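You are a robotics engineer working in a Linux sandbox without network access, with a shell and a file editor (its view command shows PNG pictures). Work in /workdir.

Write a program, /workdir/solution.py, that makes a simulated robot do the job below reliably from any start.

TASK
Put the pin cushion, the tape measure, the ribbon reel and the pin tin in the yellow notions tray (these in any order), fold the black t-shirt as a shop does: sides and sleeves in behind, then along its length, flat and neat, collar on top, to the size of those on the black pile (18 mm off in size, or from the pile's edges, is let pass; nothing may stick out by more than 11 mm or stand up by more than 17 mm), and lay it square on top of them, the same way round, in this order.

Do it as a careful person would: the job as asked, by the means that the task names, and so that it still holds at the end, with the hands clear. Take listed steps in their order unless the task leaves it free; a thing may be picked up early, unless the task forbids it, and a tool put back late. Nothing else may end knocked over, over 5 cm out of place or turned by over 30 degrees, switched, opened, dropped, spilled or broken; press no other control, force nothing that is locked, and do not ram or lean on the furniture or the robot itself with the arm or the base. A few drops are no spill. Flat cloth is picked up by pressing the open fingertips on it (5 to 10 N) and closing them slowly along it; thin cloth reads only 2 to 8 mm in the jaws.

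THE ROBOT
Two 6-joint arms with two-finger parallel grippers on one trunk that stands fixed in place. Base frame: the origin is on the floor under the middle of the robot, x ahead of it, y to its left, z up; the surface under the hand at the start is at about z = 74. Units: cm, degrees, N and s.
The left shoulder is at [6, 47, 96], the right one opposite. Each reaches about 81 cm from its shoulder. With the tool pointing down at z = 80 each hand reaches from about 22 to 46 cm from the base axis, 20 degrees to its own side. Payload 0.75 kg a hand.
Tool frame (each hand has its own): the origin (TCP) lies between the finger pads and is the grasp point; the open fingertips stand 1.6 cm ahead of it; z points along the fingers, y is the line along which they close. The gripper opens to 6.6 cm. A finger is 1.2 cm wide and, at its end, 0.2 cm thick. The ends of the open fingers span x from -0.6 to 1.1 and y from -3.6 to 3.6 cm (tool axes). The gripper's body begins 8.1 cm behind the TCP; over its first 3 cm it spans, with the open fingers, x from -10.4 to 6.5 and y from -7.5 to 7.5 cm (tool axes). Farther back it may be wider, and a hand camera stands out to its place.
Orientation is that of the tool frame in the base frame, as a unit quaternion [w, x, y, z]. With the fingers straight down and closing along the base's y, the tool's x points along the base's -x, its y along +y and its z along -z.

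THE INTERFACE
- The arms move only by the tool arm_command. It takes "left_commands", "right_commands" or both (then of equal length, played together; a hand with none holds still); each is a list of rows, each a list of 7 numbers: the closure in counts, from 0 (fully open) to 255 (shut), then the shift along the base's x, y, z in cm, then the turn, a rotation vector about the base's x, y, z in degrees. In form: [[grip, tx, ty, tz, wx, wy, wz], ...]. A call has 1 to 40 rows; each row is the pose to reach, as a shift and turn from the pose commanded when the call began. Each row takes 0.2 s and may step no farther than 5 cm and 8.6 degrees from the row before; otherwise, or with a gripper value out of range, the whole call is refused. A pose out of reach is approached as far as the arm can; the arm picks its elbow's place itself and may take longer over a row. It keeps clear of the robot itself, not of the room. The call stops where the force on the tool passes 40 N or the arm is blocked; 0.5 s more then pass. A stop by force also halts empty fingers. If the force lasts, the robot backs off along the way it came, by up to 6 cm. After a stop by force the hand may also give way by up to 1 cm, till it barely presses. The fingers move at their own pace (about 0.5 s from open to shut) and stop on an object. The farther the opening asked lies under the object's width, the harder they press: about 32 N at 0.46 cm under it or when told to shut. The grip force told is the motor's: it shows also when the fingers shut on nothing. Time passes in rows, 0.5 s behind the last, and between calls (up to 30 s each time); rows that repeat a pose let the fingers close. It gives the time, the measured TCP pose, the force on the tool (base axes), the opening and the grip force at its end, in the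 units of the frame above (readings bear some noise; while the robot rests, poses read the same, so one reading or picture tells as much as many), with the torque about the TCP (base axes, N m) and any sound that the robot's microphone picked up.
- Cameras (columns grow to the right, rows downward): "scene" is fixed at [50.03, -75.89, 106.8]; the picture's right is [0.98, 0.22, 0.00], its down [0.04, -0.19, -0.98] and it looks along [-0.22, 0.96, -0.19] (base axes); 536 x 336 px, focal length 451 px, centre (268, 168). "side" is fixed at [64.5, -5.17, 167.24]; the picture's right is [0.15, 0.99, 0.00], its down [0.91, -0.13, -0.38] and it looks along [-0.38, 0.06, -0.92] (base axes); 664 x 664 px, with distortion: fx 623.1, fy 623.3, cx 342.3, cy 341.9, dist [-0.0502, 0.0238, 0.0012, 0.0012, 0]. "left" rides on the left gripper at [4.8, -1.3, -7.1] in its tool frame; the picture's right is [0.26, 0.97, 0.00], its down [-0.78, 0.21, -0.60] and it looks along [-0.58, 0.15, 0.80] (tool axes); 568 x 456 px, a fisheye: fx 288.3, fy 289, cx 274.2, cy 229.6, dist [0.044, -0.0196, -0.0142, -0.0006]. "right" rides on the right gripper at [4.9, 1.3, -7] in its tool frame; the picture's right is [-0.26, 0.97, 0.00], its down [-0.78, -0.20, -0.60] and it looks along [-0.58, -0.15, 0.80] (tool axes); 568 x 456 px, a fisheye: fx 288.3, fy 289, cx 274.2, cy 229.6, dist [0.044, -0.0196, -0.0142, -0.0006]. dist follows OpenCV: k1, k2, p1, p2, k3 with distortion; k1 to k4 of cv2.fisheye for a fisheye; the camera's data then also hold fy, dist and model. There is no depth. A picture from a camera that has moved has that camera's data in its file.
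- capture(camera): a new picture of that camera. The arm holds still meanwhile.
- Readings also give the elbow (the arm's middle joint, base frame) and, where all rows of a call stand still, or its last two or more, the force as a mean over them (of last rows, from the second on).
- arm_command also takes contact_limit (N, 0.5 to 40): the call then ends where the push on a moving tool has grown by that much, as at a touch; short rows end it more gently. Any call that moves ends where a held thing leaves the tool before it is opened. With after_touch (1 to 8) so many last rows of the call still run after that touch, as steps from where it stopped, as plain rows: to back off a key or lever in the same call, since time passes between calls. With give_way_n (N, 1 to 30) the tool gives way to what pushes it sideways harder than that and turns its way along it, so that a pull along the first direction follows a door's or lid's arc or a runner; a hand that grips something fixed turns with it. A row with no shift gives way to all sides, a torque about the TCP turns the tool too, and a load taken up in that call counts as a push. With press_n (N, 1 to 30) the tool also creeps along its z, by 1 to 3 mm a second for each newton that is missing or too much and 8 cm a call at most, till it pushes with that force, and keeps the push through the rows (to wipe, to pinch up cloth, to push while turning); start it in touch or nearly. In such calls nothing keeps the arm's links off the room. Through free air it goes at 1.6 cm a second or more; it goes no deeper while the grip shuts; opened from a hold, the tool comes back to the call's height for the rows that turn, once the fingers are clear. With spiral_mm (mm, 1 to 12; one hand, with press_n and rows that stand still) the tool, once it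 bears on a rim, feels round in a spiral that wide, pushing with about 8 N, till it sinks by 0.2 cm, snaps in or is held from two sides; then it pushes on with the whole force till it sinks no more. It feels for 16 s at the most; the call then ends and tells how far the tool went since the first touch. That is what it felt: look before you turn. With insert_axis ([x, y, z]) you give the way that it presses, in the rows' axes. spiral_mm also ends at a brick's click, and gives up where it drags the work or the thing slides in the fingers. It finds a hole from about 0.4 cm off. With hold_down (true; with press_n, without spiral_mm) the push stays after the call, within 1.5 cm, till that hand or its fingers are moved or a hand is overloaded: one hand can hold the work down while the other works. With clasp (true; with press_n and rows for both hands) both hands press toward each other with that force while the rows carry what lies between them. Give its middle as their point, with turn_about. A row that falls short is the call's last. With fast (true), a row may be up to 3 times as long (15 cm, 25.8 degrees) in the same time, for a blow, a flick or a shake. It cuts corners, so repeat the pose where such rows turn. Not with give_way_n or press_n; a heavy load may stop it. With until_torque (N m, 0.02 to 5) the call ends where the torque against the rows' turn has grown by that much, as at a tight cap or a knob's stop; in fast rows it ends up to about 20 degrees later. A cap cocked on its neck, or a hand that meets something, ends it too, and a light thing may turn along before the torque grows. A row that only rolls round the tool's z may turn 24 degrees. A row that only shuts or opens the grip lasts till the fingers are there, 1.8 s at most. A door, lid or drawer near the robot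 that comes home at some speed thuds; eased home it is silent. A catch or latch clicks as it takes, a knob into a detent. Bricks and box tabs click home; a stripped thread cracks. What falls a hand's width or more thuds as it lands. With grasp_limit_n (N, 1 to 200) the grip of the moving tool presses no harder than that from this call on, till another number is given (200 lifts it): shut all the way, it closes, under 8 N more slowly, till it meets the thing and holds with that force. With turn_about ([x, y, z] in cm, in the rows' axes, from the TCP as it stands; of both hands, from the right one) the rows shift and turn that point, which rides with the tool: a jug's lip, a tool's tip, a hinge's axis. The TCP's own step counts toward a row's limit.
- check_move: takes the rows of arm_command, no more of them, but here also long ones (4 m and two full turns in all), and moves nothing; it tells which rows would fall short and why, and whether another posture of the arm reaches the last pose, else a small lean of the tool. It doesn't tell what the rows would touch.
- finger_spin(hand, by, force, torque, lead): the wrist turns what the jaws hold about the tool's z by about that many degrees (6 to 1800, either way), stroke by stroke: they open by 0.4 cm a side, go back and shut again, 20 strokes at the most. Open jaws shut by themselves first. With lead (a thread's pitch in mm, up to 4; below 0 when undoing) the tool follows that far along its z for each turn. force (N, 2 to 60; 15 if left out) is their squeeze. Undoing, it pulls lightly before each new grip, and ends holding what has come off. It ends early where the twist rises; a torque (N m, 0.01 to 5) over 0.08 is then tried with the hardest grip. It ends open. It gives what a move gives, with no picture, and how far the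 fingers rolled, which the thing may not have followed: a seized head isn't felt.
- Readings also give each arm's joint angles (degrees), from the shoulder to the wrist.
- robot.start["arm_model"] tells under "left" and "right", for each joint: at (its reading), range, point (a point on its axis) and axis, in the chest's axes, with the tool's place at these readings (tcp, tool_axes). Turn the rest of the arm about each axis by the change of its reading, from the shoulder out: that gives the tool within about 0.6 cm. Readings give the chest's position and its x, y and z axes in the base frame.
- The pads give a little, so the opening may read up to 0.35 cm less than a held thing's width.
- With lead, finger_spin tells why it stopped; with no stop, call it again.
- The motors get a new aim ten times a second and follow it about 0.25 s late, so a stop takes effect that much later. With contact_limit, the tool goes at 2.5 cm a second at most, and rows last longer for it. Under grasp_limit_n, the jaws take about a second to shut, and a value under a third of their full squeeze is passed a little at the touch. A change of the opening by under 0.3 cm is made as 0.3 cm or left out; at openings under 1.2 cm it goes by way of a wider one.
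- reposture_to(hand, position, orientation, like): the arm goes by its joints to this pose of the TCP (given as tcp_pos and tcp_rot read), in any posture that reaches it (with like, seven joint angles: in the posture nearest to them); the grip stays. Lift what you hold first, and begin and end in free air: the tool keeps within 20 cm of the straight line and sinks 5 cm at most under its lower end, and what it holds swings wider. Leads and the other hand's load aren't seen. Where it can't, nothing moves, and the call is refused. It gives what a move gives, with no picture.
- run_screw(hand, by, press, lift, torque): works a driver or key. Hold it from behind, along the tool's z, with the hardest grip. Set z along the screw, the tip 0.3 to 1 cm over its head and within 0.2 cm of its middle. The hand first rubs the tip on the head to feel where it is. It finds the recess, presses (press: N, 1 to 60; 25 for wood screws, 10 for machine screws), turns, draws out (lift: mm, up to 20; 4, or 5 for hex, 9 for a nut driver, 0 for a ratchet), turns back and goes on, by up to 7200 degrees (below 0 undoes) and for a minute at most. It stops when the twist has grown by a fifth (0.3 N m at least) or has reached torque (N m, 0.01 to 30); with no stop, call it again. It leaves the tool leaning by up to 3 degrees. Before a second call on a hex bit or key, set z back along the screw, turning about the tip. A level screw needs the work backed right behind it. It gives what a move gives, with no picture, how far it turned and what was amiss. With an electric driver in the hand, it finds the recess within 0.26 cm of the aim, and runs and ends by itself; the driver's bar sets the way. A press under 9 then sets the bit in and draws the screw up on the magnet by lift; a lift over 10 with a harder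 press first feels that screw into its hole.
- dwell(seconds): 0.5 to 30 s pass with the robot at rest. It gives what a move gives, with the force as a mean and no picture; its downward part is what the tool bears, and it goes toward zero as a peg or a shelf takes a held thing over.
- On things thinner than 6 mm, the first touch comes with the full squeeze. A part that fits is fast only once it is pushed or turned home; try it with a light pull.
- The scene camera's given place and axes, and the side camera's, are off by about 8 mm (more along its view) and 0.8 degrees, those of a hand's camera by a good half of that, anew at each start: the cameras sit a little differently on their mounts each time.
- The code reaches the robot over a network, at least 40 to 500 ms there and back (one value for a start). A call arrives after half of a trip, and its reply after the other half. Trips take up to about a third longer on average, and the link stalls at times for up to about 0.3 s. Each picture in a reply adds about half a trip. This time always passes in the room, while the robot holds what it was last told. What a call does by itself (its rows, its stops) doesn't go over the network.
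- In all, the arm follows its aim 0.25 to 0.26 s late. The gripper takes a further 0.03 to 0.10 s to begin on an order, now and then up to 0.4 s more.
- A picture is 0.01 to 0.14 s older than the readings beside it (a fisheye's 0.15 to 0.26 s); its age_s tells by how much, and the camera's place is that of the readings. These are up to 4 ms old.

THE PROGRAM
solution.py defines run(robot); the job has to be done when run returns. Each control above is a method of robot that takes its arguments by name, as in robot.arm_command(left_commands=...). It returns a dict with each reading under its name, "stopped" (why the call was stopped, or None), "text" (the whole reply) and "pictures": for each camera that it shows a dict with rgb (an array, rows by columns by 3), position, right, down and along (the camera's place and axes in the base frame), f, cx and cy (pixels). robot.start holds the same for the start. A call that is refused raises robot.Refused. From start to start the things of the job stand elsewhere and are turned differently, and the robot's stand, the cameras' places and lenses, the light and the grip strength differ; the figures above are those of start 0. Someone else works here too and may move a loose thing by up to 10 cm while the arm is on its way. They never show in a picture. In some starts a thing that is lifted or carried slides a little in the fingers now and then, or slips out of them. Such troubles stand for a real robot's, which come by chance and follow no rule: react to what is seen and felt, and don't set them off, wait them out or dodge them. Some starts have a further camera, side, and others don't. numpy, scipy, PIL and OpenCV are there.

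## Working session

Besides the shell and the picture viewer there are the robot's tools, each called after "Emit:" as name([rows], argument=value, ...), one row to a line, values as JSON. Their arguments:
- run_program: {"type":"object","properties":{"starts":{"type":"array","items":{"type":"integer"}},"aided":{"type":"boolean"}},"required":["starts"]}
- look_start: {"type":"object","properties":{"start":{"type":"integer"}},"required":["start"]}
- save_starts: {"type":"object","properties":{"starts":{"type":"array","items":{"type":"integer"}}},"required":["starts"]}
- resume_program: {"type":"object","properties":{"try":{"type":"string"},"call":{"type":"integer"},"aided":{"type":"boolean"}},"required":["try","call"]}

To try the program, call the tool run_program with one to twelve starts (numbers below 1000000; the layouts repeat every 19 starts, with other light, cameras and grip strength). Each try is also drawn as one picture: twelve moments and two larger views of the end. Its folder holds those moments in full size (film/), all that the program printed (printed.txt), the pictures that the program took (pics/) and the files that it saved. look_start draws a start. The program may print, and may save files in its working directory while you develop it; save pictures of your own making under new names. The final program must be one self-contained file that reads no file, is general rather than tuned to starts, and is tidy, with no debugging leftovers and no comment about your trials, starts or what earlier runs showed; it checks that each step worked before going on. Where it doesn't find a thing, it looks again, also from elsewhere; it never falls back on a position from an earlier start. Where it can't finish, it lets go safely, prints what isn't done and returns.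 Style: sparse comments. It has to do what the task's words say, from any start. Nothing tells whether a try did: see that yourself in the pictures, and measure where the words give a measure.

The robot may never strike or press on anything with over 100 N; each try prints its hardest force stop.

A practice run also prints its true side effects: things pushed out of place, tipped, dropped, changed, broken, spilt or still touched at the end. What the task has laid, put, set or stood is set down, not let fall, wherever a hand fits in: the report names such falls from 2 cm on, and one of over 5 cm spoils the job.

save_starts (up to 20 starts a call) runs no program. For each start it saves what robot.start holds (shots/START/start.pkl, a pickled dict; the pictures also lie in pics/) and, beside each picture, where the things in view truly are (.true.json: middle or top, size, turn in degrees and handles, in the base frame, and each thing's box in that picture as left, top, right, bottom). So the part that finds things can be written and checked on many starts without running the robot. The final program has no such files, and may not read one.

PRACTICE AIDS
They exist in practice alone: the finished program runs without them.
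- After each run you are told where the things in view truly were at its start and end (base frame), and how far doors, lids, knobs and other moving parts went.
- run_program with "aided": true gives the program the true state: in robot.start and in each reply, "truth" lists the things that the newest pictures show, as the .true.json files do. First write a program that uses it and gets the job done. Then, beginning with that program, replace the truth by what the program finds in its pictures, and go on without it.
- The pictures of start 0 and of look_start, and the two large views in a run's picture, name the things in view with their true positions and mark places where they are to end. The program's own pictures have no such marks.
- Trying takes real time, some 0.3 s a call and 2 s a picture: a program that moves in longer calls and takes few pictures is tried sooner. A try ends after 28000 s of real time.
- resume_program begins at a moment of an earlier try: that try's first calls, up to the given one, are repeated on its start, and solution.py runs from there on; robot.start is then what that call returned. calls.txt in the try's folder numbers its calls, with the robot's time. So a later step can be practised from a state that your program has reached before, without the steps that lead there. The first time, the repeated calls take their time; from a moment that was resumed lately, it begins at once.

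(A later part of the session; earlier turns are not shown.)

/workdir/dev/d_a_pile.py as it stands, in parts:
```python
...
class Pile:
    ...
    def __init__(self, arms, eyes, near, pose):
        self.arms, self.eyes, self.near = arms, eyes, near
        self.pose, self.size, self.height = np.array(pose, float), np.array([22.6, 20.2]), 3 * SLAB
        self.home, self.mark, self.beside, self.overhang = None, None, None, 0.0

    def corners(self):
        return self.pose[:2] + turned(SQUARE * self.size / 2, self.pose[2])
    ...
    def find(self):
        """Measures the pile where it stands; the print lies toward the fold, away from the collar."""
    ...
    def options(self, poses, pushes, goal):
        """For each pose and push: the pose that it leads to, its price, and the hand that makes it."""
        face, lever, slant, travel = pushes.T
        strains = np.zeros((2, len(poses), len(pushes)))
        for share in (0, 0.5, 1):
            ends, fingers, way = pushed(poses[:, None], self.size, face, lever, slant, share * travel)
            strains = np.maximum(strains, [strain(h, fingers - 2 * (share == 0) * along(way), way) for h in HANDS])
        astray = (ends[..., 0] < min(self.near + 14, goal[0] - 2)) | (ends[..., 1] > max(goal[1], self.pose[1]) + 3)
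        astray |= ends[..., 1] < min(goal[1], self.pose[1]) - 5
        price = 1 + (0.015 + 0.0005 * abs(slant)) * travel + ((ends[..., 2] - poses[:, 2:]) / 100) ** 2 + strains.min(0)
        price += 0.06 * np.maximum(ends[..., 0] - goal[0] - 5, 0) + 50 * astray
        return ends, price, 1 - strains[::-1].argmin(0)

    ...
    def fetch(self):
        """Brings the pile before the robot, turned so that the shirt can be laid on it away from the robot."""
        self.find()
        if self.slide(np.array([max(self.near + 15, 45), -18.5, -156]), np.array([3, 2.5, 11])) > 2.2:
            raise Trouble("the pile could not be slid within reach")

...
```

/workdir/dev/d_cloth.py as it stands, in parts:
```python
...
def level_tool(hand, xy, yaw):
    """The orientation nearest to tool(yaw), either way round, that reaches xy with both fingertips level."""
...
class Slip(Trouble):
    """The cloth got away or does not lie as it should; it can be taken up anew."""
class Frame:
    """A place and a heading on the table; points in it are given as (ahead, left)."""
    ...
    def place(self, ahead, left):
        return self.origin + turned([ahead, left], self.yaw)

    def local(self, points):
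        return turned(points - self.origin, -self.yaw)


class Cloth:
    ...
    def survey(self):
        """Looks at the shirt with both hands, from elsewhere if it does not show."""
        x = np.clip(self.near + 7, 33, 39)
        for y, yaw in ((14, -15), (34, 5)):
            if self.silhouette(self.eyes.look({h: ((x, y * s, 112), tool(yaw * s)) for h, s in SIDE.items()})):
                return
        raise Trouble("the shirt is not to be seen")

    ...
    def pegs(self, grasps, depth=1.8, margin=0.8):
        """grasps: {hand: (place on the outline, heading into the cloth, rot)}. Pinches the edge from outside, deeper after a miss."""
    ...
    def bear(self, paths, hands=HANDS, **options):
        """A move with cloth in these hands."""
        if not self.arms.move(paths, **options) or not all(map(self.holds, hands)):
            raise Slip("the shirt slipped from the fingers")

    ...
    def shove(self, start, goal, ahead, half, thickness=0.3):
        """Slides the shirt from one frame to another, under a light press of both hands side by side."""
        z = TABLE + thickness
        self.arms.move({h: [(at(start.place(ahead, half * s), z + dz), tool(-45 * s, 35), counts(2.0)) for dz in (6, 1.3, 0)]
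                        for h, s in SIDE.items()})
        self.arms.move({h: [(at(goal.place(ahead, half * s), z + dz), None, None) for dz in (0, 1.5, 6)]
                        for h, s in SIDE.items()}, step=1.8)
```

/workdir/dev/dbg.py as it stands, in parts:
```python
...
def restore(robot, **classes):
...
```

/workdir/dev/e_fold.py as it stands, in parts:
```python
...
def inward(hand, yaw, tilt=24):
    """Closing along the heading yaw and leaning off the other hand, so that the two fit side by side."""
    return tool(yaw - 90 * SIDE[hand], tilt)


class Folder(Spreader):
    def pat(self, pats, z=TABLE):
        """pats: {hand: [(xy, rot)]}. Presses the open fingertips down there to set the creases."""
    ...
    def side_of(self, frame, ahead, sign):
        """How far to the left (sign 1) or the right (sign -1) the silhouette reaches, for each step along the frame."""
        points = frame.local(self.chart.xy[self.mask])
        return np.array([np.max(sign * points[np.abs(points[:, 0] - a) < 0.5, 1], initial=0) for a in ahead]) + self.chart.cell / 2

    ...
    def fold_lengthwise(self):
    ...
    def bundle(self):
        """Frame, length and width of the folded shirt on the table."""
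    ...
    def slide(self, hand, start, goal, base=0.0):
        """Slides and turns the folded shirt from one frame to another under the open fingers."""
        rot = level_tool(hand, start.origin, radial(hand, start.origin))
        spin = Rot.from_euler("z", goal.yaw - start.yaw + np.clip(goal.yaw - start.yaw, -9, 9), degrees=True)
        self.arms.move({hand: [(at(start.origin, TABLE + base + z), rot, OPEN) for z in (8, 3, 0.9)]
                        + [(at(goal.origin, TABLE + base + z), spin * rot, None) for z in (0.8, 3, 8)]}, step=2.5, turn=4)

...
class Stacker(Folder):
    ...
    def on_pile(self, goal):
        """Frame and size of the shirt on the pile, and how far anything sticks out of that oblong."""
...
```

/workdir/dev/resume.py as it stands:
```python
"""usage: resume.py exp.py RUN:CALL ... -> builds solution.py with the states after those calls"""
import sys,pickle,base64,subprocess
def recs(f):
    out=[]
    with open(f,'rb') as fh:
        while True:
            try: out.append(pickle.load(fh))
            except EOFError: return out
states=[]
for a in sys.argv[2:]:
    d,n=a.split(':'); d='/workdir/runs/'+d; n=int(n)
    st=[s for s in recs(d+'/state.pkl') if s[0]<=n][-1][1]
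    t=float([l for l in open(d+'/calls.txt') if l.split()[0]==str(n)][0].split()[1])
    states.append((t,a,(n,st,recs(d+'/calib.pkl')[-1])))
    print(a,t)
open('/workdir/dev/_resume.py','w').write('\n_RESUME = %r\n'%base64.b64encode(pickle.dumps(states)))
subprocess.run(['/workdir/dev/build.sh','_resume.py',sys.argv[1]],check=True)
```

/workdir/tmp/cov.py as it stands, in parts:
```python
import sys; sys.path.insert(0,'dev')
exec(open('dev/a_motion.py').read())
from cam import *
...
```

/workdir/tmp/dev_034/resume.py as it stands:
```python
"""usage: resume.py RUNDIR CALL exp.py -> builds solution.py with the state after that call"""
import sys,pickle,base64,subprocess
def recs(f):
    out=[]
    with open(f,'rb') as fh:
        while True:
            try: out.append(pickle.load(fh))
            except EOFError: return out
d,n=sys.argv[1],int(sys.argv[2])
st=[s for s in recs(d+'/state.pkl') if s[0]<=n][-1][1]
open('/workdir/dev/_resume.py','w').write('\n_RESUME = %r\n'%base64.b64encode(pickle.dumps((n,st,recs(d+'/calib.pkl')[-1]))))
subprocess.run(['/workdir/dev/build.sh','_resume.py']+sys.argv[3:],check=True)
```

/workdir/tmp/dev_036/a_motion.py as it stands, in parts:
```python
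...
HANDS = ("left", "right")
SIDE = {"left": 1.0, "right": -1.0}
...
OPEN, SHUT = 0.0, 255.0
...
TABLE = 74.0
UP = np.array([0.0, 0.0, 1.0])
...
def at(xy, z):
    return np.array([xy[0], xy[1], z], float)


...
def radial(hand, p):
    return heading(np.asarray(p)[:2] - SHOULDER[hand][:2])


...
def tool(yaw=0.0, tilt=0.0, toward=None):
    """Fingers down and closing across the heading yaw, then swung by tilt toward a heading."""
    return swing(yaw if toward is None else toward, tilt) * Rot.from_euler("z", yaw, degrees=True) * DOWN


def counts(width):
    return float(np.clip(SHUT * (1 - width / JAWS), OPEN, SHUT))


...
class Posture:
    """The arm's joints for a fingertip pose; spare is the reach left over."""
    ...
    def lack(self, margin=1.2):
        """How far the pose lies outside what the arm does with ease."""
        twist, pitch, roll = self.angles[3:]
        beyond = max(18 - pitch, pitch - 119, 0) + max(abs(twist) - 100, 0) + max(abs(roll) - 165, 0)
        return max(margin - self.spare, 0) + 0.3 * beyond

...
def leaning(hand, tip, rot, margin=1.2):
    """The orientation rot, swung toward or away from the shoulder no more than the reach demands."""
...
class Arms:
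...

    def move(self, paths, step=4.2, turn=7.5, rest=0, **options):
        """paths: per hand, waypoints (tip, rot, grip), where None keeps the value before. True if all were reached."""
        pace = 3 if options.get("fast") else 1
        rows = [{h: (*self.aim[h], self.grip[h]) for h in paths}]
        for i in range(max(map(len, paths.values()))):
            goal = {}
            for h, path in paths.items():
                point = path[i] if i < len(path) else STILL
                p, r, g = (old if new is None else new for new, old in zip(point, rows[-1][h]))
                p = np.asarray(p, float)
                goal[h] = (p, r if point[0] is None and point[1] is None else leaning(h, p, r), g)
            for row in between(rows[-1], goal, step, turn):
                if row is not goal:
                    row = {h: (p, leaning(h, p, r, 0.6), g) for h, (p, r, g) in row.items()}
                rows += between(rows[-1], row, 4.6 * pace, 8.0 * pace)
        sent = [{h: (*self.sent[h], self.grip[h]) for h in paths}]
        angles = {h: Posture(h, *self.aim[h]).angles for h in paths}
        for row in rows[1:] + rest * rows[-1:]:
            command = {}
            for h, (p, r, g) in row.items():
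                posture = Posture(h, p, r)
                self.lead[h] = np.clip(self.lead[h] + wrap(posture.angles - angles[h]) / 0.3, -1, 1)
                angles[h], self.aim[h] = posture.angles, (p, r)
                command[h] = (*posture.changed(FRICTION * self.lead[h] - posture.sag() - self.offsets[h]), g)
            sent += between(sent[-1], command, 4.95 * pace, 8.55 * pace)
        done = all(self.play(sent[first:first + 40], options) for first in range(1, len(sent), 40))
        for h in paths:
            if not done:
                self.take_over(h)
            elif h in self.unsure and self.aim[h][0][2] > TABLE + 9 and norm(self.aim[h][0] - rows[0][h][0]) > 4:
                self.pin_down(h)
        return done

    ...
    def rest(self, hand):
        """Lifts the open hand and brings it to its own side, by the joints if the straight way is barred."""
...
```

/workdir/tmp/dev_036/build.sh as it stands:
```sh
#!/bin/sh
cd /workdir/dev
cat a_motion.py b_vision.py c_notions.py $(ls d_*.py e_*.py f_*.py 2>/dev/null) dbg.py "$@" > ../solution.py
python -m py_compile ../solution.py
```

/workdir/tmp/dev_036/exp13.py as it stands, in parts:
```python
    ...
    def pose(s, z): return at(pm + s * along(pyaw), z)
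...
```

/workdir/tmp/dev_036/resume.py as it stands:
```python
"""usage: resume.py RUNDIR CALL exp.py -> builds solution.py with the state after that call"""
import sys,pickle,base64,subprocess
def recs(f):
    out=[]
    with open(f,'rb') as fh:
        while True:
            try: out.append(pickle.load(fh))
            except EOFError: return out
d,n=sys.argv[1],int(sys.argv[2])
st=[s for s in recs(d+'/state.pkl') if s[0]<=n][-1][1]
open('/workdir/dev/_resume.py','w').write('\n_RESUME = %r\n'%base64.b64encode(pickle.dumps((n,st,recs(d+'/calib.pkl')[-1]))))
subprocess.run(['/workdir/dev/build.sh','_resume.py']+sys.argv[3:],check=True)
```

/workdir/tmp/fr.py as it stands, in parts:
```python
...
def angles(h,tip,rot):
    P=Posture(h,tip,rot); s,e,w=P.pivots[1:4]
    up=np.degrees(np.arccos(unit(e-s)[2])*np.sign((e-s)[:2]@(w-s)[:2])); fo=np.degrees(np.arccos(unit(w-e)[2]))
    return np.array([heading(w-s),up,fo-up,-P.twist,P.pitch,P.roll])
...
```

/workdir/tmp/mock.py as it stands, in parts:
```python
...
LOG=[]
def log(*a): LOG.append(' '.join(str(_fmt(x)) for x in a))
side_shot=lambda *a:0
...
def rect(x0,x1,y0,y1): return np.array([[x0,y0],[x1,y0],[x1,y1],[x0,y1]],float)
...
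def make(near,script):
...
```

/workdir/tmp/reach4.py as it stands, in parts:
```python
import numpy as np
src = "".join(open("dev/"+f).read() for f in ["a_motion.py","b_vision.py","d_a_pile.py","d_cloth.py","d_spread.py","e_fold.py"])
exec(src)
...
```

```bash
cd /workdir; cp -r dev tmp/dev_040; python - <<'EOF'
import re
p='dev/a_motion.py'; s=open(p).read()
s=s.replace('''    def move(self, paths, step=4.2, turn=7.5, rest=0, **options):
        """paths: per hand, waypoints (tip, rot, grip), where None keeps the value before. True if all were reached."""
        pace = 3 if options.get("fast") else 1
''','''    def move(self, paths, step=4.2, turn=7.5, rest=0, lean=True, **options):
        """paths: per hand, waypoints (tip, rot, grip), where None keeps the value before. True if all were reached."""
''')
s=s.replace('''goal[h] = (p, r if point[0] is None and point[1] is None else leaning(h, p, r), g)''','''goal[h] = (p, leaning(h, p, r) if lean and (point[0] is not None or point[1] is not None) else r, g)''')
s=s.replace('''                if row is not goal:
''','''                if lean and row is not goal:
''')
s=s.replace("4.6 * pace, 8.0 * pace","4.6, 8.0").replace("4.95 * pace, 8.55 * pace","4.95, 8.55")
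open(p,'w').write(s)

p='dev/d_a_pile.py'; s=open(p).read()
s=s.replace('''        astray |= ends[..., 1] < min(goal[1], self.pose[1]) - 5
''','''        astray |= ends[..., 1] < min(goal[1], self.pose[1]) - 5
        if self.beside:
            astray |= (ends[..., 1] > -28) & (ends[..., 0] + 0.13 * np.abs(ends[..., 2]) > max(goal[0] + 3, self.pose[0] * (self.pose[1] > -28)))
''')
s=s.replace('''        """Brings the pile before the robot, turned so that the shirt can be laid on it away from the robot."""
        self.find()
        if self.slide(np.array([max(self.near + 15, 45), -18.5, -156]), np.array([3, 2.5, 11])) > 2.2:''','''        """Brings the pile before the robot, with its collars away."""
        self.find()
        if self.slide(self.station, np.array([2, 4, 8])) > 2.2:''')
s=s.replace('''        self.home, self.mark, self.beside, self.overhang = None, None, None, 0.0
''','''        self.home, self.mark, self.beside, self.overhang = None, None, None, 0.0
        self.station = np.array([max(near + 9, 39), -6, 0])
''')
open(p,'w').write(s)
EOF
grep -n "fast" dev/[a-f]_*.py
cat > dev/exp27.py <<'EOF'


def edge_on(hand, yaw, pitch, dip):
    """Fingers pointing at the other hand and dipping, then turned over about the line between the hands."""
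    return Rot.from_euler("yz", [pitch, yaw], degrees=True) * tool(0, 90 - dip, -90 * SIDE[hand])


class Flipper(Stacker):

    def turn_round(self):
        frame, length, width = self.bundle()
        self.pat({h: [(frame.place(a, s * (width / 2 - 1.3)), inward(h, frame.yaw)) for a in (length / 2 - 4.5, length / 2 - 13.5)]
                  for h, s in SIDE.items()})
        self.arms.rest("right")
        spot = np.array([max(self.near + 12, 44), 7.0])
        rot = level_tool("left", frame.origin, radial("left", frame.origin))
        self.arms.move({"left": [(at(frame.origin, TABLE + z), rot, OPEN) for z in (8, 3, 0.9)]
                        + [(at(spot, TABLE + z), rot, None) for z in (0.8, 3, 5)]}, step=2.5)
        yaw = radial("left", spot) - 95
        self.arms.move({"left": [(at(spot, TABLE + z), tool(yaw), OPEN) for z in (5, 2.5, 0.8)]})
        self.arms.move({"left": [(at(spot, TABLE + 0.8), tool(yaw + a), None) for a in np.linspace(0, 189 - frame.yaw, 5)[1:]]
                        + [(at(spot, TABLE + z), None, None) for z in (3, 8)]}, step=2.5, turn=6)
        frame = self.bundle()[0]
        goal = Frame((self.pile.station[0] + 28, 0), 0)
        self.shove(frame, goal, 62 - goal.origin[0], 8, 0.9)
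        frame = self.bundle()[0]
        self.pile.beside = frame.origin, frame.yaw
        self.arms.rest("left")

    def turn_over(self, points, **options):
        self.bear({h: [(at(f.place(ahead, s * self.half), TABLE + z), edge_on(h, f.yaw, pitch, dip), None) for f, ahead, z, pitch, dip in points]
                   for h, s in SIDE.items()}, lean=False, **options)

    def lay_on_pile(self):
        pile, arms = self.pile, self.arms
        frame, length, width = self.bundle()
        ahead = 4.8 - length / 2
        sides = {h: self.side_of(frame, [ahead], s)[0] for h, s in SIDE.items()}
        if not self.pegs({h: (frame.place(ahead, s * sides[h]), frame.yaw - 90 * s, edge_on(h, frame.yaw, 0, 50)) for h, s in SIDE.items()}, 3.4, 1.0):
            raise Slip("the folded shirt could not be gripped")
        grips = [frame.local(arms.aim[h][0][:2]) for h in HANDS]
        log("TAKE", sides, grips, [arms.width(h) for h in HANDS])
        side_shot(arms, "scene")
        side_shot(arms)
        self.half = (grips[0][1] - grips[1][1]) / 2
        frame = Frame(frame.place(*np.mean(grips, 0)), frame.yaw)
        goal, top, hang = Frame(pile.top(), pile.top()[2]), pile.height, length - 4.8
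        log("TOP", pile.top(), pile.mark)
        fold = -length / 2
        pile.beside = None
        self.turn_over([(frame, -1.5, 5, 10, 30), (frame, -2, 12, 35, 5), (frame, -3, 20, 60, -12), (frame, -5, top + hang + 3, 80, -22)], step=3)
        side_shot(arms, "scene")
        self.turn_over([(goal, fold + 1.5, top + hang + 3, 85, -25)], step=3, rest=3)
        side_shot(arms, "scene")
        self.turn_over([(goal, fold + 1.5, top + hang, 90, -25), (goal, fold + 4, top + hang - 2.5, 100, -25)], step=2)
        side_shot(arms, "scene")
        self.turn_over([(goal, fold + hang - 4.5, top + 5.5, 155, -25), (goal, fold + hang, top + 1.5, 178, -25)], step=2)
        side_shot(arms, "scene")
        side_shot(arms)
        paths = {}
        for h, s in SIDE.items():
            tip, rot = arms.aim[h]
            up, back = -rot.apply([0, 1.0, 0]), -rot.apply([0, 0, 1.0])
            up *= np.sign(up[2])
            paths[h] = [(tip + 1.3 * up + far * back, None, counts(2.6)) for far in (0, 5)]
            paths[h] += [(tip + 8 * back + 8 * UP, None, None)]
            paths[h] += [(None, tool(goal.yaw, 45, goal.yaw - 90 * s) * Rot.from_euler("z", s * roll, degrees=True), None) for roll in (-100, 0)]
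        arms.move(paths, lean=False, step=2.5)
        return goal


def run(robot):
    S = restore(robot, cloth=Flipper)
    c, arms = S["cloth"], S["arms"]
    c.pile.station = np.array([max(c.near + 9, 39), -6, 0])
    if WHICH.startswith("034"):
        c.survey()
        c.fold_lengthwise()
        c.turn_round()
        c.pile.fetch()
    else:
        c.pile.print = None
    goal = c.lay_on_pile()
    arms.rest("left")
    c.on_pile(goal)
    c.pat({"right": [(goal.place(a, b), tool(goal.yaw)) for a, b in ((-8, -5.5), (-8, 5.5), (8, -5.5), (8, 5.5))]}, TABLE + c.pile.height + 0.3)
    c.on_pile(goal)
EOF
cat > tmp/reach5.py <<'EOF'
import numpy as np
src = "".join(open("dev/"+f).read() for f in ["a_motion.py","b_vision.py","d_a_pile.py","d_cloth.py","d_spread.py","e_fold.py","exp27.py"])
exec(src)
for h,s in SIDE.items():
    for r in (-170,-100,-50,0,100):
        print(h, r, Posture(h, np.array([48,s*16,92.]), tool(0,45,-90*s)*Rot.from_euler("z", s*r, degrees=True)).angles.round())
    print(Posture(h, np.array([48,s*16,92.]), edge_on(h,0,178,-25)).angles.round())
for yp,yaw,xp in ((-6,0,39),(-10,8,37),(-10,-8,37),(-2,8,41),(-2,-8,41)):
    g=Frame((xp,yp),yaw)
    for a,z,p,d in ((-10.7,103,85,-25),(-8.2,97.5,100,-25),(-2,92,125,-25),(7.5,81.7,178,-25)):
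        print(yp,yaw,a,[(round(P.spare,1),P.angles.round().astype(int).tolist()) for P in (Posture(h, at(g.place(a,s*8.5),z), edge_on(h,yaw,p,d)) for h,s in SIDE.items())])
EOF
python tmp/reach5.py; cat tmp/mock.py | head -70
```

```text
left -170 [ -21.   36.   80.  -52.   57. -164.]
left -100 [-21.  36.  80. -52.  57. -94.]
left -50 [-21.  36.  80. -52.  57. -44.]
left 0 [-21.  36.  80. -52.  57.   6.]
left 100 [-21.  36.  80. -52.  57. 106.]
[ -15.   40.   88.  -78.   63. -146.]
right -170 [ 21.  36.  80.  52.  57. 164.]
right -100 [21. 36. 80. 52. 57. 94.]
right -50 [21. 36. 80. 52. 57. 44.]
right 0 [21. 36. 80. 52. 57. -6.]
right 100 [  21.   36.   80.   52.   57. -106.]
[ 15.  40.  88.  78.  63. 146.]
-6 0 -10.7 [(14.9, [-62, 17, 123, -176, 52, 2]), (5.5, [44, 2, 142, 156, 59, 9])]
-6 0 -8.2 [(15.7, [-58, 24, 121, -170, 52, -15]), (6.7, [39, 13, 140, 150, 62, 22])]
-6 0 -2 [(20.3, [-47, 33, 111, -148, 44, -51]), (12.9, [29, 25, 127, 131, 56, 54])]
-6 0 7.5 [(np.float64(10.2), [-32, 58, 77, -94, 50, -139]), (np.float64(14.4), [18, 52, 91, 89, 59, 129])]
-10 8 -10.7 [(19.4, [-77, 24, 113, 155, 52, 22]), (3.7, [23, -2, 146, 125, 70, 24])]
-10 8 -8.2 [(19.3, [-72, 29, 113, 160, 50, 3]), (5.4, [21, 11, 143, 123, 71, 31])]
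-10 8 -2 [(21.3, [-60, 34, 109, -178, 39, -34]), (12.7, [17, 25, 128, 111, 64, 59])]
-10 8 7.5 [(np.float64(12.7), [-40, 55, 85, -112, 40, -129]), (np.float64(13.6), [14, 53, 88, 79, 67, 130])]
-10 -8 -10.7 [(17.2, [-60, 20, 118, -163, 52, -7]), (1.4, [58, -7, 151, -179, 56, -5])]
-10 -8 -8.2 [(18.4, [-56, 28, 115, -158, 51, -22]), (1.7, [49, 6, 150, 171, 62, 13])]
-10 -8 -2 [(np.float64(21.6), [-48, 37, 103, -136, 43, -60]), (6.6, [31, 18, 140, 144, 58, 45])]
-10 -8 7.5 [(np.float64(6.3), [-36, 65, 62, -84, 53, -149]), (np.float64(18.9), [13, 45, 108, 98, 58, 117])]
-2 8 -10.7 [(13.3, [-64, 15, 126, 171, 54, 10]), (10.9, [37, 11, 131, 138, 63, 19])]
-2 8 -8.2 [(13.6, [-59, 22, 126, 178, 53, -8]), (12.6, [34, 21, 128, 134, 62, 31])]
-2 8 -2 [(17.3, [-46, 30, 118, -159, 45, -44]), (19.5, [28, 32, 113, 118, 56, 64])]
-2 8 7.5 [(np.float64(13.6), [-28, 53, 88, -103, 48, -130]), (np.float64(8.3), [22, 62, 70, 79, 63, 142])]
-2 -8 -10.7 [(13.4, [-44, 15, 126, -145, 59, -17]), (9.8, [60, 9, 134, -176, 55, -7])]
-2 -8 -8.2 [(15.0, [-41, 24, 123, -141, 58, -30]), (10.3, [54, 18, 133, 176, 56, 11])]
-2 -8 -2 [(21.6, [-34, 35, 108, -122, 52, -64]), (14.6, [40, 27, 124, 153, 49, 46])]
-2 -8 7.5 [(np.float64(6.9), [-26, 64, 64, -80, 61, -146]), (np.float64(14.9), [23, 51, 93, 100, 51, 127])]
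"""ideal arms + scripted silhouettes: smoke test of solution.py's cloth code"""
import os,sys,pickle,tempfile,traceback
exec(open('/workdir/solution.py').read())
os.chdir(tempfile.mkdtemp())
_keep=lambda *a:0; _snapshot=lambda:0
LOG=[]
def log(*a): LOG.append(' '.join(str(_fmt(x)) for x in a))
side_shot=lambda *a:0
class Bot:
    Refused=KeyError
    def __init__(s):
        s.start=pickle.load(open('/workdir/shots/0/start.pkl','rb')); s.r=dict(s.start); s.cmd={}; s.t=0
        for h in HANDS:
            w,x,y,z=s.r[h+'_tcp_rot']; s.cmd[h]=(np.array(s.r[h+'_tcp_pos'],float),Rot.from_quat([x,y,z,w]))
    def arm_command(s,**k):
        r=dict(s.r,stopped=None,text='')
        for h in HANDS:
            rows=k.get(h+'_commands')
            if rows:
                rows=np.array(rows); assert len(rows)<=40 and 0<=rows[:,0].min() and rows[:,0].max()<=255
                P=np.vstack([[0,0,0],rows[:,1:4]]); R=Rot.from_rotvec(np.vstack([[0,0,0],rows[:,4:]]),degrees=True); m=3 if k.get('fast') else 1
                assert np.linalg.norm(np.diff(P,axis=0),axis=1).max()<=5*m and np.degrees((R[1:]*R[:-1].inv()).magnitude()).max()<=8.6*m
                p,q=s.cmd[h]; worst=max((Posture(h,p+P[i]+(R[i]*q).apply([0,0,TIP]),R[i]*q).lack(0),i) for i in range(1,len(P)))
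                if worst[0]>0.3: print('  LACK',h,round(worst[0],1),np.round(p+P[worst[1]],0),[f.name for f in traceback.extract_stack()][-6:-3])
                if os.environ.get('T') and any(f.name==os.environ['T'] for f in traceback.extract_stack()): print(h,[(np.round(p+P[i]).astype(int).tolist(),int(np.degrees(np.arccos(-(R[i]*q).as_matrix()[2,2]))),int(Posture(h,p+P[i]+(R[i]*q).apply([0,0,TIP]),R[i]*q).angles[5])) for i in range(len(P)-1,0,-6)][::-1])
                s.cmd[h]=p,q=p+P[-1],R[-1]*q
                tip,rot=Posture(h,p+q.apply([0,0,TIP]),q).changed(Posture(h,p+q.apply([0,0,TIP]),q).sag()); x,y,z,w=rot.as_quat()
                r[h+'_tcp_pos'],r[h+'_tcp_rot'],r[h+'_gripper_width']=tip-rot.apply([0,0,TIP]),[w,x,y,z],max(JAWS*(1-rows[-1,0]/255),0.3); n=len(rows)
        s.t+=0.2*n+0.8; r['time_s']=s.t; s.r=r; return r
def rect(x0,x1,y0,y1): return np.array([[x0,y0],[x1,y0],[x1,y1],[x0,y1]],float)
def shirt(top,y=0): return np.vstack([SHAPE,SHAPE[::-1]*[1,-1]])+[top,y]
def make(near,script):
    bot=Bot(); arms=Arms(bot); eyes=Eyes(arms); eyes.picture=lambda h:None
    c=object.__new__(Stacker); c.arms,c.eyes,c.near,c.takes,c.lays=arms,eyes,near,0,0
    c.chart=Chart(near+.3,near+58,-55,48,.3); c.pile=Pile(arms,eyes,near,(50,-60,10))
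    def sil(pictures):
        poly=script.pop(0); c.pictures=pictures
        c.mask=cv2.fillPoly(np.zeros(c.chart.x.shape,np.uint8),[np.round((np.array(poly)-c.chart.origin)[:,::-1]/.3).astype(np.int32)],1)>0; c.print=c.mask&False; c.seen=c.mask|True
        return True
    c.silhouette=sil; c.collar_end=lambda line,top:(line,top)
    def sight():
        p=c.pile; K=np.vstack([p.corners(),p.corners()[:1]]); K=p.pose[:2]+(K-p.pose[:2])*(1.07 if not p.beside else 1)
        e=np.vstack([np.linspace(K[i],K[i+1],100) for i in range(4)]); return e,p.pose[:2]+np.outer(np.linspace(-8,4,300),along(p.pose[2]))+.01*np.random.randn(300,2),lambda q,z:q
    c.pile.sight=sight
    return bot,c
if __name__=='__main__':
  for near,m in ((18.75,1),(29,-1),(34,1)):
    heap=rect(46,66,-30,-10); T=np.clip(64.5,near+35,near+40.5); G=max(near+2.5,28)+48.5; x0=max(near+3.5,26.5); e=max(near+3.5,31.5); A=max(near+16,45)
    half=[[T,5],[T-3,10.5],[T-20,10.5],[T-48,17],[T-48,-17],[T-19,-17],[T-9,-24.5],[T,-5]]
    cone=np.array([[T,5],[T-3,10.5],[T-20,10.5],[T-48,17],[T-48,-17],[T-20,-10.5],[T-3,-10.5],[T,-5]]); one=cone.copy(); one[3]=[T-48,10.5]
    script=[heap,heap,[[near+12,-3],[near+20,-20],[near+3,-30]],[[near+12,-7],[near+20,20],[near+3,30]]]
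    if near<20: script+=[[[x0,27],[x0+20,14],[x0+31,13],[x0+25,-12],[x0,-27]],[[28,24],[33,17],[69,17],[69,-17],[33,-17],[28,-24]],[[28,24],[33,17],[58,17],[58,-17],[33,-17],[28,-24]]]
    else: script+=[np.array([[x0,26],[x0+24,-4],[x0,-26]])*[1,m],np.array([[e-1,-14],[e+32,-20],[e+38,22],[e+20,28],[e-1,26]])*[1,m]]
    script+=[shirt(71,3)]+([shirt(64)] if near<20 else [])+([shirt(T)])+[half,cone,cone+[G-T,0],one+[G-T,0],rect(G-48,G,-10.5,10.5),rect(38,62,-10.5,10.5)]+2*[rect(A-12,A+12,6.5,27.5)]
    bot,c=make(near,script); print('near',near); LOG.clear()
    try: attempt(c.arms,'shirt',c.stack); attempt(c.arms,'back',c.pile.put_back)
    except IndexError: traceback.print_exc(); print('\n'.join(l[:150] for l in LOG if l[0]!='#'))
    print(len(script),round(bot.t),c.pile.pose.round(1),sum(l.startswith('PUSH') for l in LOG))
```

```bash
cd /workdir; cat > tmp/reach5.py <<'EOF'
import numpy as np
src = "".join(open("dev/"+f).read() for f in ["a_motion.py","b_vision.py","d_a_pile.py","d_cloth.py","d_spread.py","e_fold.py","exp27.py"])
exec(src)
poses=[(xp,yp,yaw) for xp in (37,44) for yp in (-11,-1) for yaw in (-9,9)]
for a,z,p,ds in ((-10.7,103,80,(0,15,30)),(-8.2,97.5,100,(0,15,25)),(-2,92,125,(-10,0,10)),(3,86,155,(-20,-10,0)),(7.5,81.7,178,(-30,-25))):
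  for d in ds:
    A=np.array([[P.spare,abs(P.angles[3]),P.angles[4],abs(P.angles[5]),P.angles[2]] for P in (Posture(h, at(Frame((xp,yp),yaw).place(a,s*8.5),z), edge_on(h,yaw,p,d)) for h,s in SIDE.items() for xp,yp,yaw in poses)])
    print(a,p,d,A.min(0).round(),A.max(0).round())
for x in (59.5,62,64):
  for dx,z,p,d in ((0,74,0,50),(0,74,-10,50),(-2,79,0,40),(-4,86,30,20),(-7,94,60,0),(-10,103,80,-5)):
    P=Posture('left',np.array([x+dx,8.5,z]),edge_on('left',0,p,d)); print(x,z,p,d,round(P.spare,1),P.angles.round())
EOF
python tmp/reach5.py
```

```text
-10.7 80 0 [ 5. 89. 47.  8. 91.] [ 23. 154.  91.  39. 144.]
-10.7 80 15 [10. 79. 53. 29. 77.] [ 23. 124.  99.  51. 133.]
-10.7 80 30 [ 7. 70. 64. 37. 57.] [ 23. 103. 109.  62. 122.]
-8.2 100 0 [ 6. 89. 56. 26. 87.] [ 22. 153.  90.  54. 142.]
-8.2 100 15 [11. 81. 66. 33. 72.] [ 22. 130. 102.  63. 132.]
-8.2 100 25 [ 7. 76. 73. 36. 59.] [ 22. 118. 109.  69. 124.]
-2 125 -10 [ 9. 93. 50. 47. 79.] [ 21. 156.  81.  79. 136.]
-2 125 0 [ 9. 89. 61. 48. 70.] [ 20. 144.  90.  82. 130.]
-2 125 10 [ 5. 87. 70. 49. 59.] [ 19. 135. 100.  86. 123.]
3 155 -20 [ 7. 85. 38. 82. 63.] [ 20. 144.  70. 122. 126.]
3 155 -10 [ 5. 87. 52. 78. 58.] [ 18. 141.  80. 118. 122.]
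3 155 0 [ 2. 90. 64. 76. 50.] [ 15. 139.  90. 117. 117.]
7.5 178 -30 [  0.  65.  34. 121.  26.] [ 21. 106.  69. 175. 110.]
7.5 178 -25 [ -0.  71.  39. 116.  28.] [ 19. 114.  72. 169. 110.]
59.5 74 0 50 -0.5 [-25.  83.  25. -42.  61.  -7.]
59.5 74 -10 50 1.9 [-26.  75.  42. -47.  46.   6.]
59.5 79 0 40 3.0 [-23.  71.  44. -57.  57.   7.]
59.5 86 30 20 2.7 [-19.  72.  43. -78.  75.  -9.]
59.5 94 60 0 9.6 [ -20.   58.   70. -103.   74.  -20.]
59.5 103 80 -5 15.1 [ -22.   41.   83. -106.   68.  -43.]
62 74 0 50 -2.6 [-24.  95.  -0. -38.  71. -15.]
62 74 -10 50 -0.2 [-25.  82.  28. -42.  52.   0.]
62 79 0 40 0.8 [-22.  78.  31. -54.  61.   1.]
62 86 30 20 0.4 [-18.  79.  29. -76.  78. -16.]
62 94 60 0 7.3 [ -19.   61.   62. -101.   74.  -25.]
62 103 80 -5 12.8 [ -21.   44.   76. -105.   68.  -47.]
64 74 0 50 -4.4 [-23.  95.  -0. -39.  72. -15.]
64 74 -10 50 -1.9 [-24.  95.  -0. -37.  63. -10.]
64 79 0 40 -1.0 [-21.  87.  12. -50.  68.  -7.]
64 86 30 20 -1.4 [-18.  93.  -0. -73.  82. -30.]
64 94 60 0 5.5 [-18.  65.  55. -99.  74. -29.]
64 103 80 -5 10.9 [ -20.   48.   70. -103.   68.  -50.]
```

```bash
cd /workdir; python - <<'EOF'
p='dev/exp27.py'; s=open(p).read()
s=s.replace('''        if not self.pegs({h: (frame.place(ahead, s * sides[h]), frame.yaw - 90 * s, edge_on(h, frame.yaw, 0, 50)) for h, s in SIDE.items()}, 3.4, 1.0):''',
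'''        lag = min(range(0, -31, -3), key=lambda pitch: sum(Posture(h, at(frame.place(ahead, s * (sides[h] - 2.3)), TABLE), edge_on(h, frame.yaw, pitch, 50)).lack() for h, s in SIDE.items()))
        if not self.pegs({h: (frame.place(ahead, s * sides[h]), frame.yaw - 90 * s, edge_on(h, frame.yaw, lag, 50)) for h, s in SIDE.items()}, 3.4, 1.0):''')
s=s.replace('log("TAKE", sides,','log("TAKE", lag, sides,')
s=s.replace("[(frame, -1.5, 5, 10, 30), (frame, -2, 12, 35, 5), (frame, -3, 20, 60, -12), (frame, -5, top + hang + 3, 80, -22)]","[(frame, -1.5, 5, lag + 8, 38), (frame, -3.5, 12, lag + 35, 18), (frame, -4.5, 20, lag + 62, 3), (frame, -5, top + hang + 3, 75, 0)]")
s=s.replace("[(goal, fold + 1.5, top + hang + 3, 85, -25)]","[(goal, fold + 1.5, top + hang + 3, 80, 12)]")
s=s.replace("[(goal, fold + 1.5, top + hang, 90, -25), (goal, fold + 4, top + hang - 2.5, 100, -25)]","[(goal, fold + 1.5, top + hang, 85, 12), (goal, fold + 4, top + hang - 2.5, 95, 10)]")
s=s.replace("[(goal, fold + hang - 4.5, top + 5.5, 155, -25), (goal, fold + hang, top + 1.5, 178, -25)]","[(goal, fold + hang - 4.5, top + 5.5, 150 + lag, -12), (goal, fold + hang, top + 1.5, 175 + lag, -25)]")
open(p,'w').write(s)
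EOF
python dev/resume.py exp27.py 034_start4:171
cat > tmp/mock2.py <<'EOF'
exec(open('/workdir/tmp/mock.py').read().split("if __name__")[0])
for near in (24,29,34):
    X=max(near+9,39)+28
    script=[rect(31,79,-10.5,10.5),rect(38,62,-10.5,10.5),rect(32,56,-3.5,17.5)]+2*[rect(X-12,X+12,-10.5,10.5)]
    bot,c=make(near,script); c.__class__=Flipper; LOG.clear(); print(near)
    c.survey(); c.fold_lengthwise(); c.turn_round(); c.pile.fetch(); c.lay_on_pile(); c.arms.rest('left')
    print(bot.t,c.pile.pose.round(1),[l[:60] for l in LOG if l.startswith(('PUSH','TAKE'))])
EOF
time python tmp/mock2.py
```

```text
034_start4:171 300.6
24
  LACK left 3.7 [ 28.   4. 105.] ['bear', 'move', '<genexpr>']
  LACK left 5.3 [31.  4. 98.] ['bear', 'move', '<genexpr>']
  LACK left 8.0 [42.  4. 87.] ['bear', 'move', '<genexpr>']
  LACK right 2.3 [ 43. -16.  87.] ['bear', 'move', '<genexpr>']
  LACK left 1.2 [46.  4. 86.] ['lay_on_pile', 'move', '<genexpr>']
136.39999999999998 [39.3 -5.8  2.3] ['PUSH [1.0, 2.3, 14.0, 14.0] expect [44.74, -47.03, 6.13]', 'PUSH [1.0, 2.3, 14.0, 14.0] expect [40.37, -33.73, 2.26]', 'PUSH [1.0, 0.0, 0.0, 14.0] expect [39.82, -19.74, 2.26]', 'PUSH [1.0, 0.0, 0.0, 14.0] expect [39.27, -5.75, 2.26]', "TAKE -9 {'left': 10.65, 'right': 10.65} [[-7.48, 8.35], [-7."]
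29
  LACK left 3.6 [ 28.   4. 105.] ['bear', 'move', '<genexpr>']
  LACK left 5.3 [31.  4. 98.] ['bear', 'move', '<genexpr>']
  LACK left 8.0 [42.  4. 87.] ['bear', 'move', '<genexpr>']
  LACK right 2.3 [ 43. -16.  87.] ['bear', 'move', '<genexpr>']
  LACK left 1.2 [46.  4. 86.] ['lay_on_pile', 'move', '<genexpr>']
136.59999999999997 [39.3 -5.8  2.3] ['PUSH [1.0, 2.3, 14.0, 14.0] expect [44.74, -47.03, 6.13]', 'PUSH [1.0, 2.3, 14.0, 14.0] expect [40.37, -33.73, 2.26]', 'PUSH [1.0, 0.0, 0.0, 14.0] expect [39.82, -19.74, 2.26]', 'PUSH [1.0, 0.0, 0.0, 14.0] expect [39.27, -5.75, 2.26]', "TAKE -9 {'left': 10.65, 'right': 10.65} [[-7.48, 8.35], [-7."]
34Traceback (most recent call last):
  File "/workdir/tmp/mock2.py", line 6, in <module>
    c.survey(); c.fold_lengthwise(); c.turn_round(); c.pile.fetch(); c.lay_on_pile(); c.arms.rest('left')
                                     ~~~~~~~~~~~~^^
  File "<string>", line 1722, in turn_round
  File "<string>", line 1451, in bundle
Slip: the shirt is not folded to size

real	0m14.959s
user	0m14.785s
sys	0m0.900s
```

Emit:
resume_program(try="034_start4", call=171, aided=true)

```text
start 4: the program crashed; ended at 576 s after 104 calls; force stops 0; side effects: fold pile was pushed out of place; picture: runs/041_start4/film.png
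truly, at the start (base frame, cm): pin cushion middle [43.3, 22.3, 75.6], turned -124.0 degrees; yellow notions tray top [62.5, 7.5, 74.4], turned 89.0 degrees; tape measure middle [36.3, 7.7, 75.0], turned -33.0 degrees; ribbon reel middle [34.8, 20.1, 75.1], turned -114.0 degrees; pin tin middle [47.8, 2.2, 75.0], turned -110.0 degrees; black t-shirt middle [52.1, -31.8, 77.0], its own corners (two of the hem, then the upper outer ends) [[44.0, -32.1, 74.2], [51.8, -34.9, 74.4], [53.3, -40.4, 74.1], [44.2, -24.8, 74.1]], the middle of its top edge [62.3, -31.4, 74.9], 18% lying open; notions tray middle [62.5, 7.5, 75.5], turned -91.0 degrees
truly, at the end (base frame, cm): pin cushion middle [68.5, 36.3, 76.0], turned -99.0 degrees; yellow notions tray top [64.3, 39.4, 74.4], turned 91.0 degrees; tape measure middle [68.1, 43.2, 75.4], turned 16.0 degrees; ribbon reel middle [61.8, 36.1, 75.5], turned -82.0 degrees; pin tin middle [61.3, 43.2, 75.4], turned -94.0 degrees; black t-shirt middle [68.3, -2.2, 75.1], its own corners (two of the hem, then the upper outer ends) [[54.4, 0.2, 74.3], [58.6, -12.0, 74.3], [67.4, 0.7, 75.4], [68.6, -5.9, 75.2]], the middle of its top edge [57.1, -5.5, 74.2], 28% lying open; folded black t-shirt middle [39.2, -29.2, 79.2], turned 166.0 degrees; folded black t-shirt middle [38.3, -29.7, 77.1], turned 165.0 degrees; folded black t-shirt middle [37.9, -29.7, 75.0], turned 170.0 degrees; notions tray middle [64.3, 39.4, 75.5], turned -89.0 degrees
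Traceback (most recent call last):
  File "solution.py", line 1780, in run
    c.pile.fetch()
    ~~~~~~~~~~~~^^
  File "solution.py", line 935, in fetch
    raise Trouble("the pile could not be slid within reach")
<run_path>.Trouble: the pile could not be slid within reach
```

```bash
cd /workdir; grep -E "STRIP|COLLAR|BUNDLE|PILE|PUSH|NOTOK|TEXT|pic side" runs/041_start4/log.txt | cut -c1-260; ls runs/041_start4/pics | tr '\n' ' '
```

```text
[   8] STRIP [53.02, -0.44] 4.97 48.22 20.6 {'left': -23.31, 'right': -23.41} [[10.0, 10.1, 10.4, 10.5, 10.8, 10.5, 10.5, 10.3, 10.4, 10.1, 9.9], [10.5, 10.5, 10.4, 10.4, 10.0, 10.0, 9.9, 10.2, 10.5, 11.0, 11.6]]
[   9] #175 pic side {'own_corners': [[30.6, -7.6, 75.0], [29.6, 2.0, 75.7], [64.3, -3.5, 76.0], [64.7, 3.1, 75.3]], 'neck': [76.0, 0.3, 74.2], 'lies_open': 0.54, 'top_z': 76.9}
[ 111] COLLAR end 36.97 36.77 -9.8 10.4 [60.61, 0.52]
[ 218] BUNDLE [51.87, -0.6] 4.76 25.06 21.03 11.1
[ 220] #186 pic side {'own_corners': [[63.0, -5.7, 74.9], [62.8, 4.4, 74.2], [50.2, -4.6, 75.8], [50.3, 2.1, 75.2]], 'neck': [61.4, 0.0, 74.2], 'lies_open': 0.28, 'top_z': 78.7}
[ 408] BUNDLE [45.12, 8.62] -25.36 24.86 21.15 11.25
[ 410] #195 pic side {'own_corners': [[36.7, 17.9, 74.5], [32.0, 8.5, 74.3], [46.9, 10.0, 75.4], [43.7, 4.3, 75.1]], 'neck': [35.0, 11.8, 74.2], 'lies_open': 0.28, 'top_z': 78.3}
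[ 487] BUNDLE [66.37, 0.03] -1.53 24.92 21.1 11.33
[ 489] #201 pic side {'own_corners': [[54.3, 5.4, 74.6], [54.1, -5.4, 74.3], [66.8, 2.0, 75.4], [66.1, -4.6, 75.2]], 'neck': [55.2, -1.1, 74.2], 'lies_open': 0.28, 'top_z': 78.4}
[ 497] PILE [55.12, -57.62, -12.57] [22.08, 19.83] [0, 0] [[54.3, -60.1, -11.0], [54.2, -58.6, -12.0]]
[ 501] PUSH [1.0, 6.9, 0.0, 14.0] expect [51.85, -44.52, 40.63]
[ 539] PILE [51.27, -44.37, 41.11] [22.08, 19.82] [63.97, -49.21, 74.5, 130.63, 2.42] [[50.5, -45.1, 41.0]]
[ 541] PUSH [1.0, -2.3, 14.0, 14.0] expect [43.16, -33.27, 3.18]
[ 571] PILE [44.67, -33.36, 1.98] [22.07, 19.81] [42.59, -45.06, 75.28, 93.18, 6.6] [[45.0, -34.0, 4.0], [44.3, -33.9, 3.0]]
[ 573] PUSH [1.0, 2.3, 14.0, 14.0] expect [41.23, -19.79, -1.52]
[ 607] PILE [44.23, -19.65, 84.88] [22.07, 19.83] [44.53, -31.48, 75.61, 88.48, 6.6] [[44.0, -22.3, -2.0], [43.4, -21.5, -2.0], [43.2, -21.0, -4.0]]
[ 607] PUSH [0.0, -6.9, 14.0, 6.0] expect [44.96, -13.77, 52.98]
[ 652] PILE [45.22, -15.36, 147.89] [22.07, 19.83] [34.14, -20.86, 74.29, 52.98, 6.6] [[45.6, -16.5, -30.0], [45.4, -15.7, -30.0], [45.4, -15.6, -31.0]]
[ 652] PUSH [2.0, -6.9, 14.0, 14.0] expect [52.63, -26.08, 73.44]
[ 749] PILE [50.59, -27.68, 81.69] [22.08, 19.85] [62.95, -15.99, 74.8, 253.44, 1.12] [[49.8, -27.3, -90.0], [49.6, -28.3, 262.0], [50.2, -29.0, 258.0]]
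[ 749] PUSH [1.0, -6.9, 0.0, 14.0] expect [39.51, -19.96, 28.5]
[ 786] PILE [38.06, -19.79, 30.82] [22.08, 19.86] [39.87, -32.69, 74.65, 118.5, 3.81] [[39.0, -18.9, 219.0], [38.0, -20.5, 207.0]]
[ 786] PUSH [1.0, -6.9, -14.0, 14.0] expect [37.73, -5.96, -0.04]
[ 815] PILE [36.9, -6.16, -98.97] [22.07, 19.86] [33.42, -17.12, 74.46, 89.96, 6.6] [[38.4, -6.7, 192.0], [37.7, -6.7, 183.0], [37.5, -6.7, 179.0]]
[ 816] PUSH [0.0, 6.9, 14.0, 10.5] expect [39.75, -16.2, -77.37]
[ 849] PILE [39.49, -14.67, -167.42] [22.07, 19.87] [32.77, -5.09, 74.65, -77.37, 6.6] [[40.3, -14.8, 200.0], [39.4, -15.5, 189.0]]
[ 852] PUSH [1.0, 6.9, -14.0, 8.0] expect [42.07, -22.06, -126.06]
[ 883] PILE [42.87, -21.71, -142.6] [22.07, 19.88] [30.47, -18.91, 74.66, -36.06, 6.6] [[43.4, -21.3, 226.0], [42.7, -22.6, 216.0]]
[ 884] PUSH [0.0, 6.9, 0.0, 8.0] expect [38.07, -27.99, -112.21]
[ 912] PILE [35.56, -29.1, -124.74] [22.07, 19.88] [38.8, -14.71, 74.66, -112.21, 6.6] [[35.7, -28.6, 242.0], [35.6, -29.1, 235.0], [35.2, -29.8, 232.0]]
[ 917] PUSH [1.0, -4.6, -14.0, 3.0] expect [37.48, -31.4, -127.66]
[ 941] PILE [37.85, -30.72, -128.06] [22.08, 19.89] [31.65, -20.7, 74.51, -37.66, 6.6] [[38.2, -30.2, 239.0], [38.0, -30.7, 232.0], [37.7, -31.4, 229.0]]
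[ 944] PUSH [2.0, 6.9, -14.0, 2.0] expect [39.31, -29.35, -117.42]
[ 969] PILE [39.18, -29.24, -120.98] [22.07, 19.89] [37.77, -42.36, 74.41, 62.58, 6.6] [[38.8, -29.7, 242.0], [38.8, -30.0, 236.0], [38.9, -29.8, 237.0]]
[ 971] PUSH [0.0, 6.9, 0.0, 3.0] expect [37.9, -31.95, -109.58]
[ 993] PILE [37.24, -32.53, -114.69] [22.08, 19.89] [37.98, -18.69, 74.57, -111.01, 6.6] [[36.1, -33.2, 249.0], [36.7, -33.5, 244.0], [36.8, -33.2, 244.0]]
[ 995] PUSH [2.0, 2.3, -14.0, 4.5] expect [39.63, -28.73, -101.82]
[1020] PILE [39.63, -28.59, -103.32] [22.08, 19.89] [39.39, -41.32, 74.38, 78.18, 6.6] [[37.9, -29.7, 260.0], [38.3, -29.7, 255.0], [39.2, -29.2, 256.0]]
206_side.json 206_side.png 208_left.json 208_left.png 209_right.json 209_right.png 210_side.json 210_side.png 214_left.json 214_left.png 215_right.json 215_right.png 220_left.json 220_left.png 221_right.json 221_right.png 222_side.json 222_side.png 230_left.json 230_left.png 231_right.json 231_right.png 232_side.json 232_side.png 237_left.json 237_left.png 238_right.json 238_right.png 239_side.json 239_side.png 242_right.json 242_right.png 248_right.json 248_right.png 253_right.json 253_right.png 259_right.json 259_right.png 264_right.json 264_right.png 270_right.json 270_right.png 276_right.json 276_right.png 281_right.json 281_right.png 288_right.json 288_right.png 293_right.json 293_right.png 299_right.json 299_right.png 304_right.json 304_right.png 310_right.json 310_right.png 315_right.json 315_right.png 321_right.json 321_right.png 
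```

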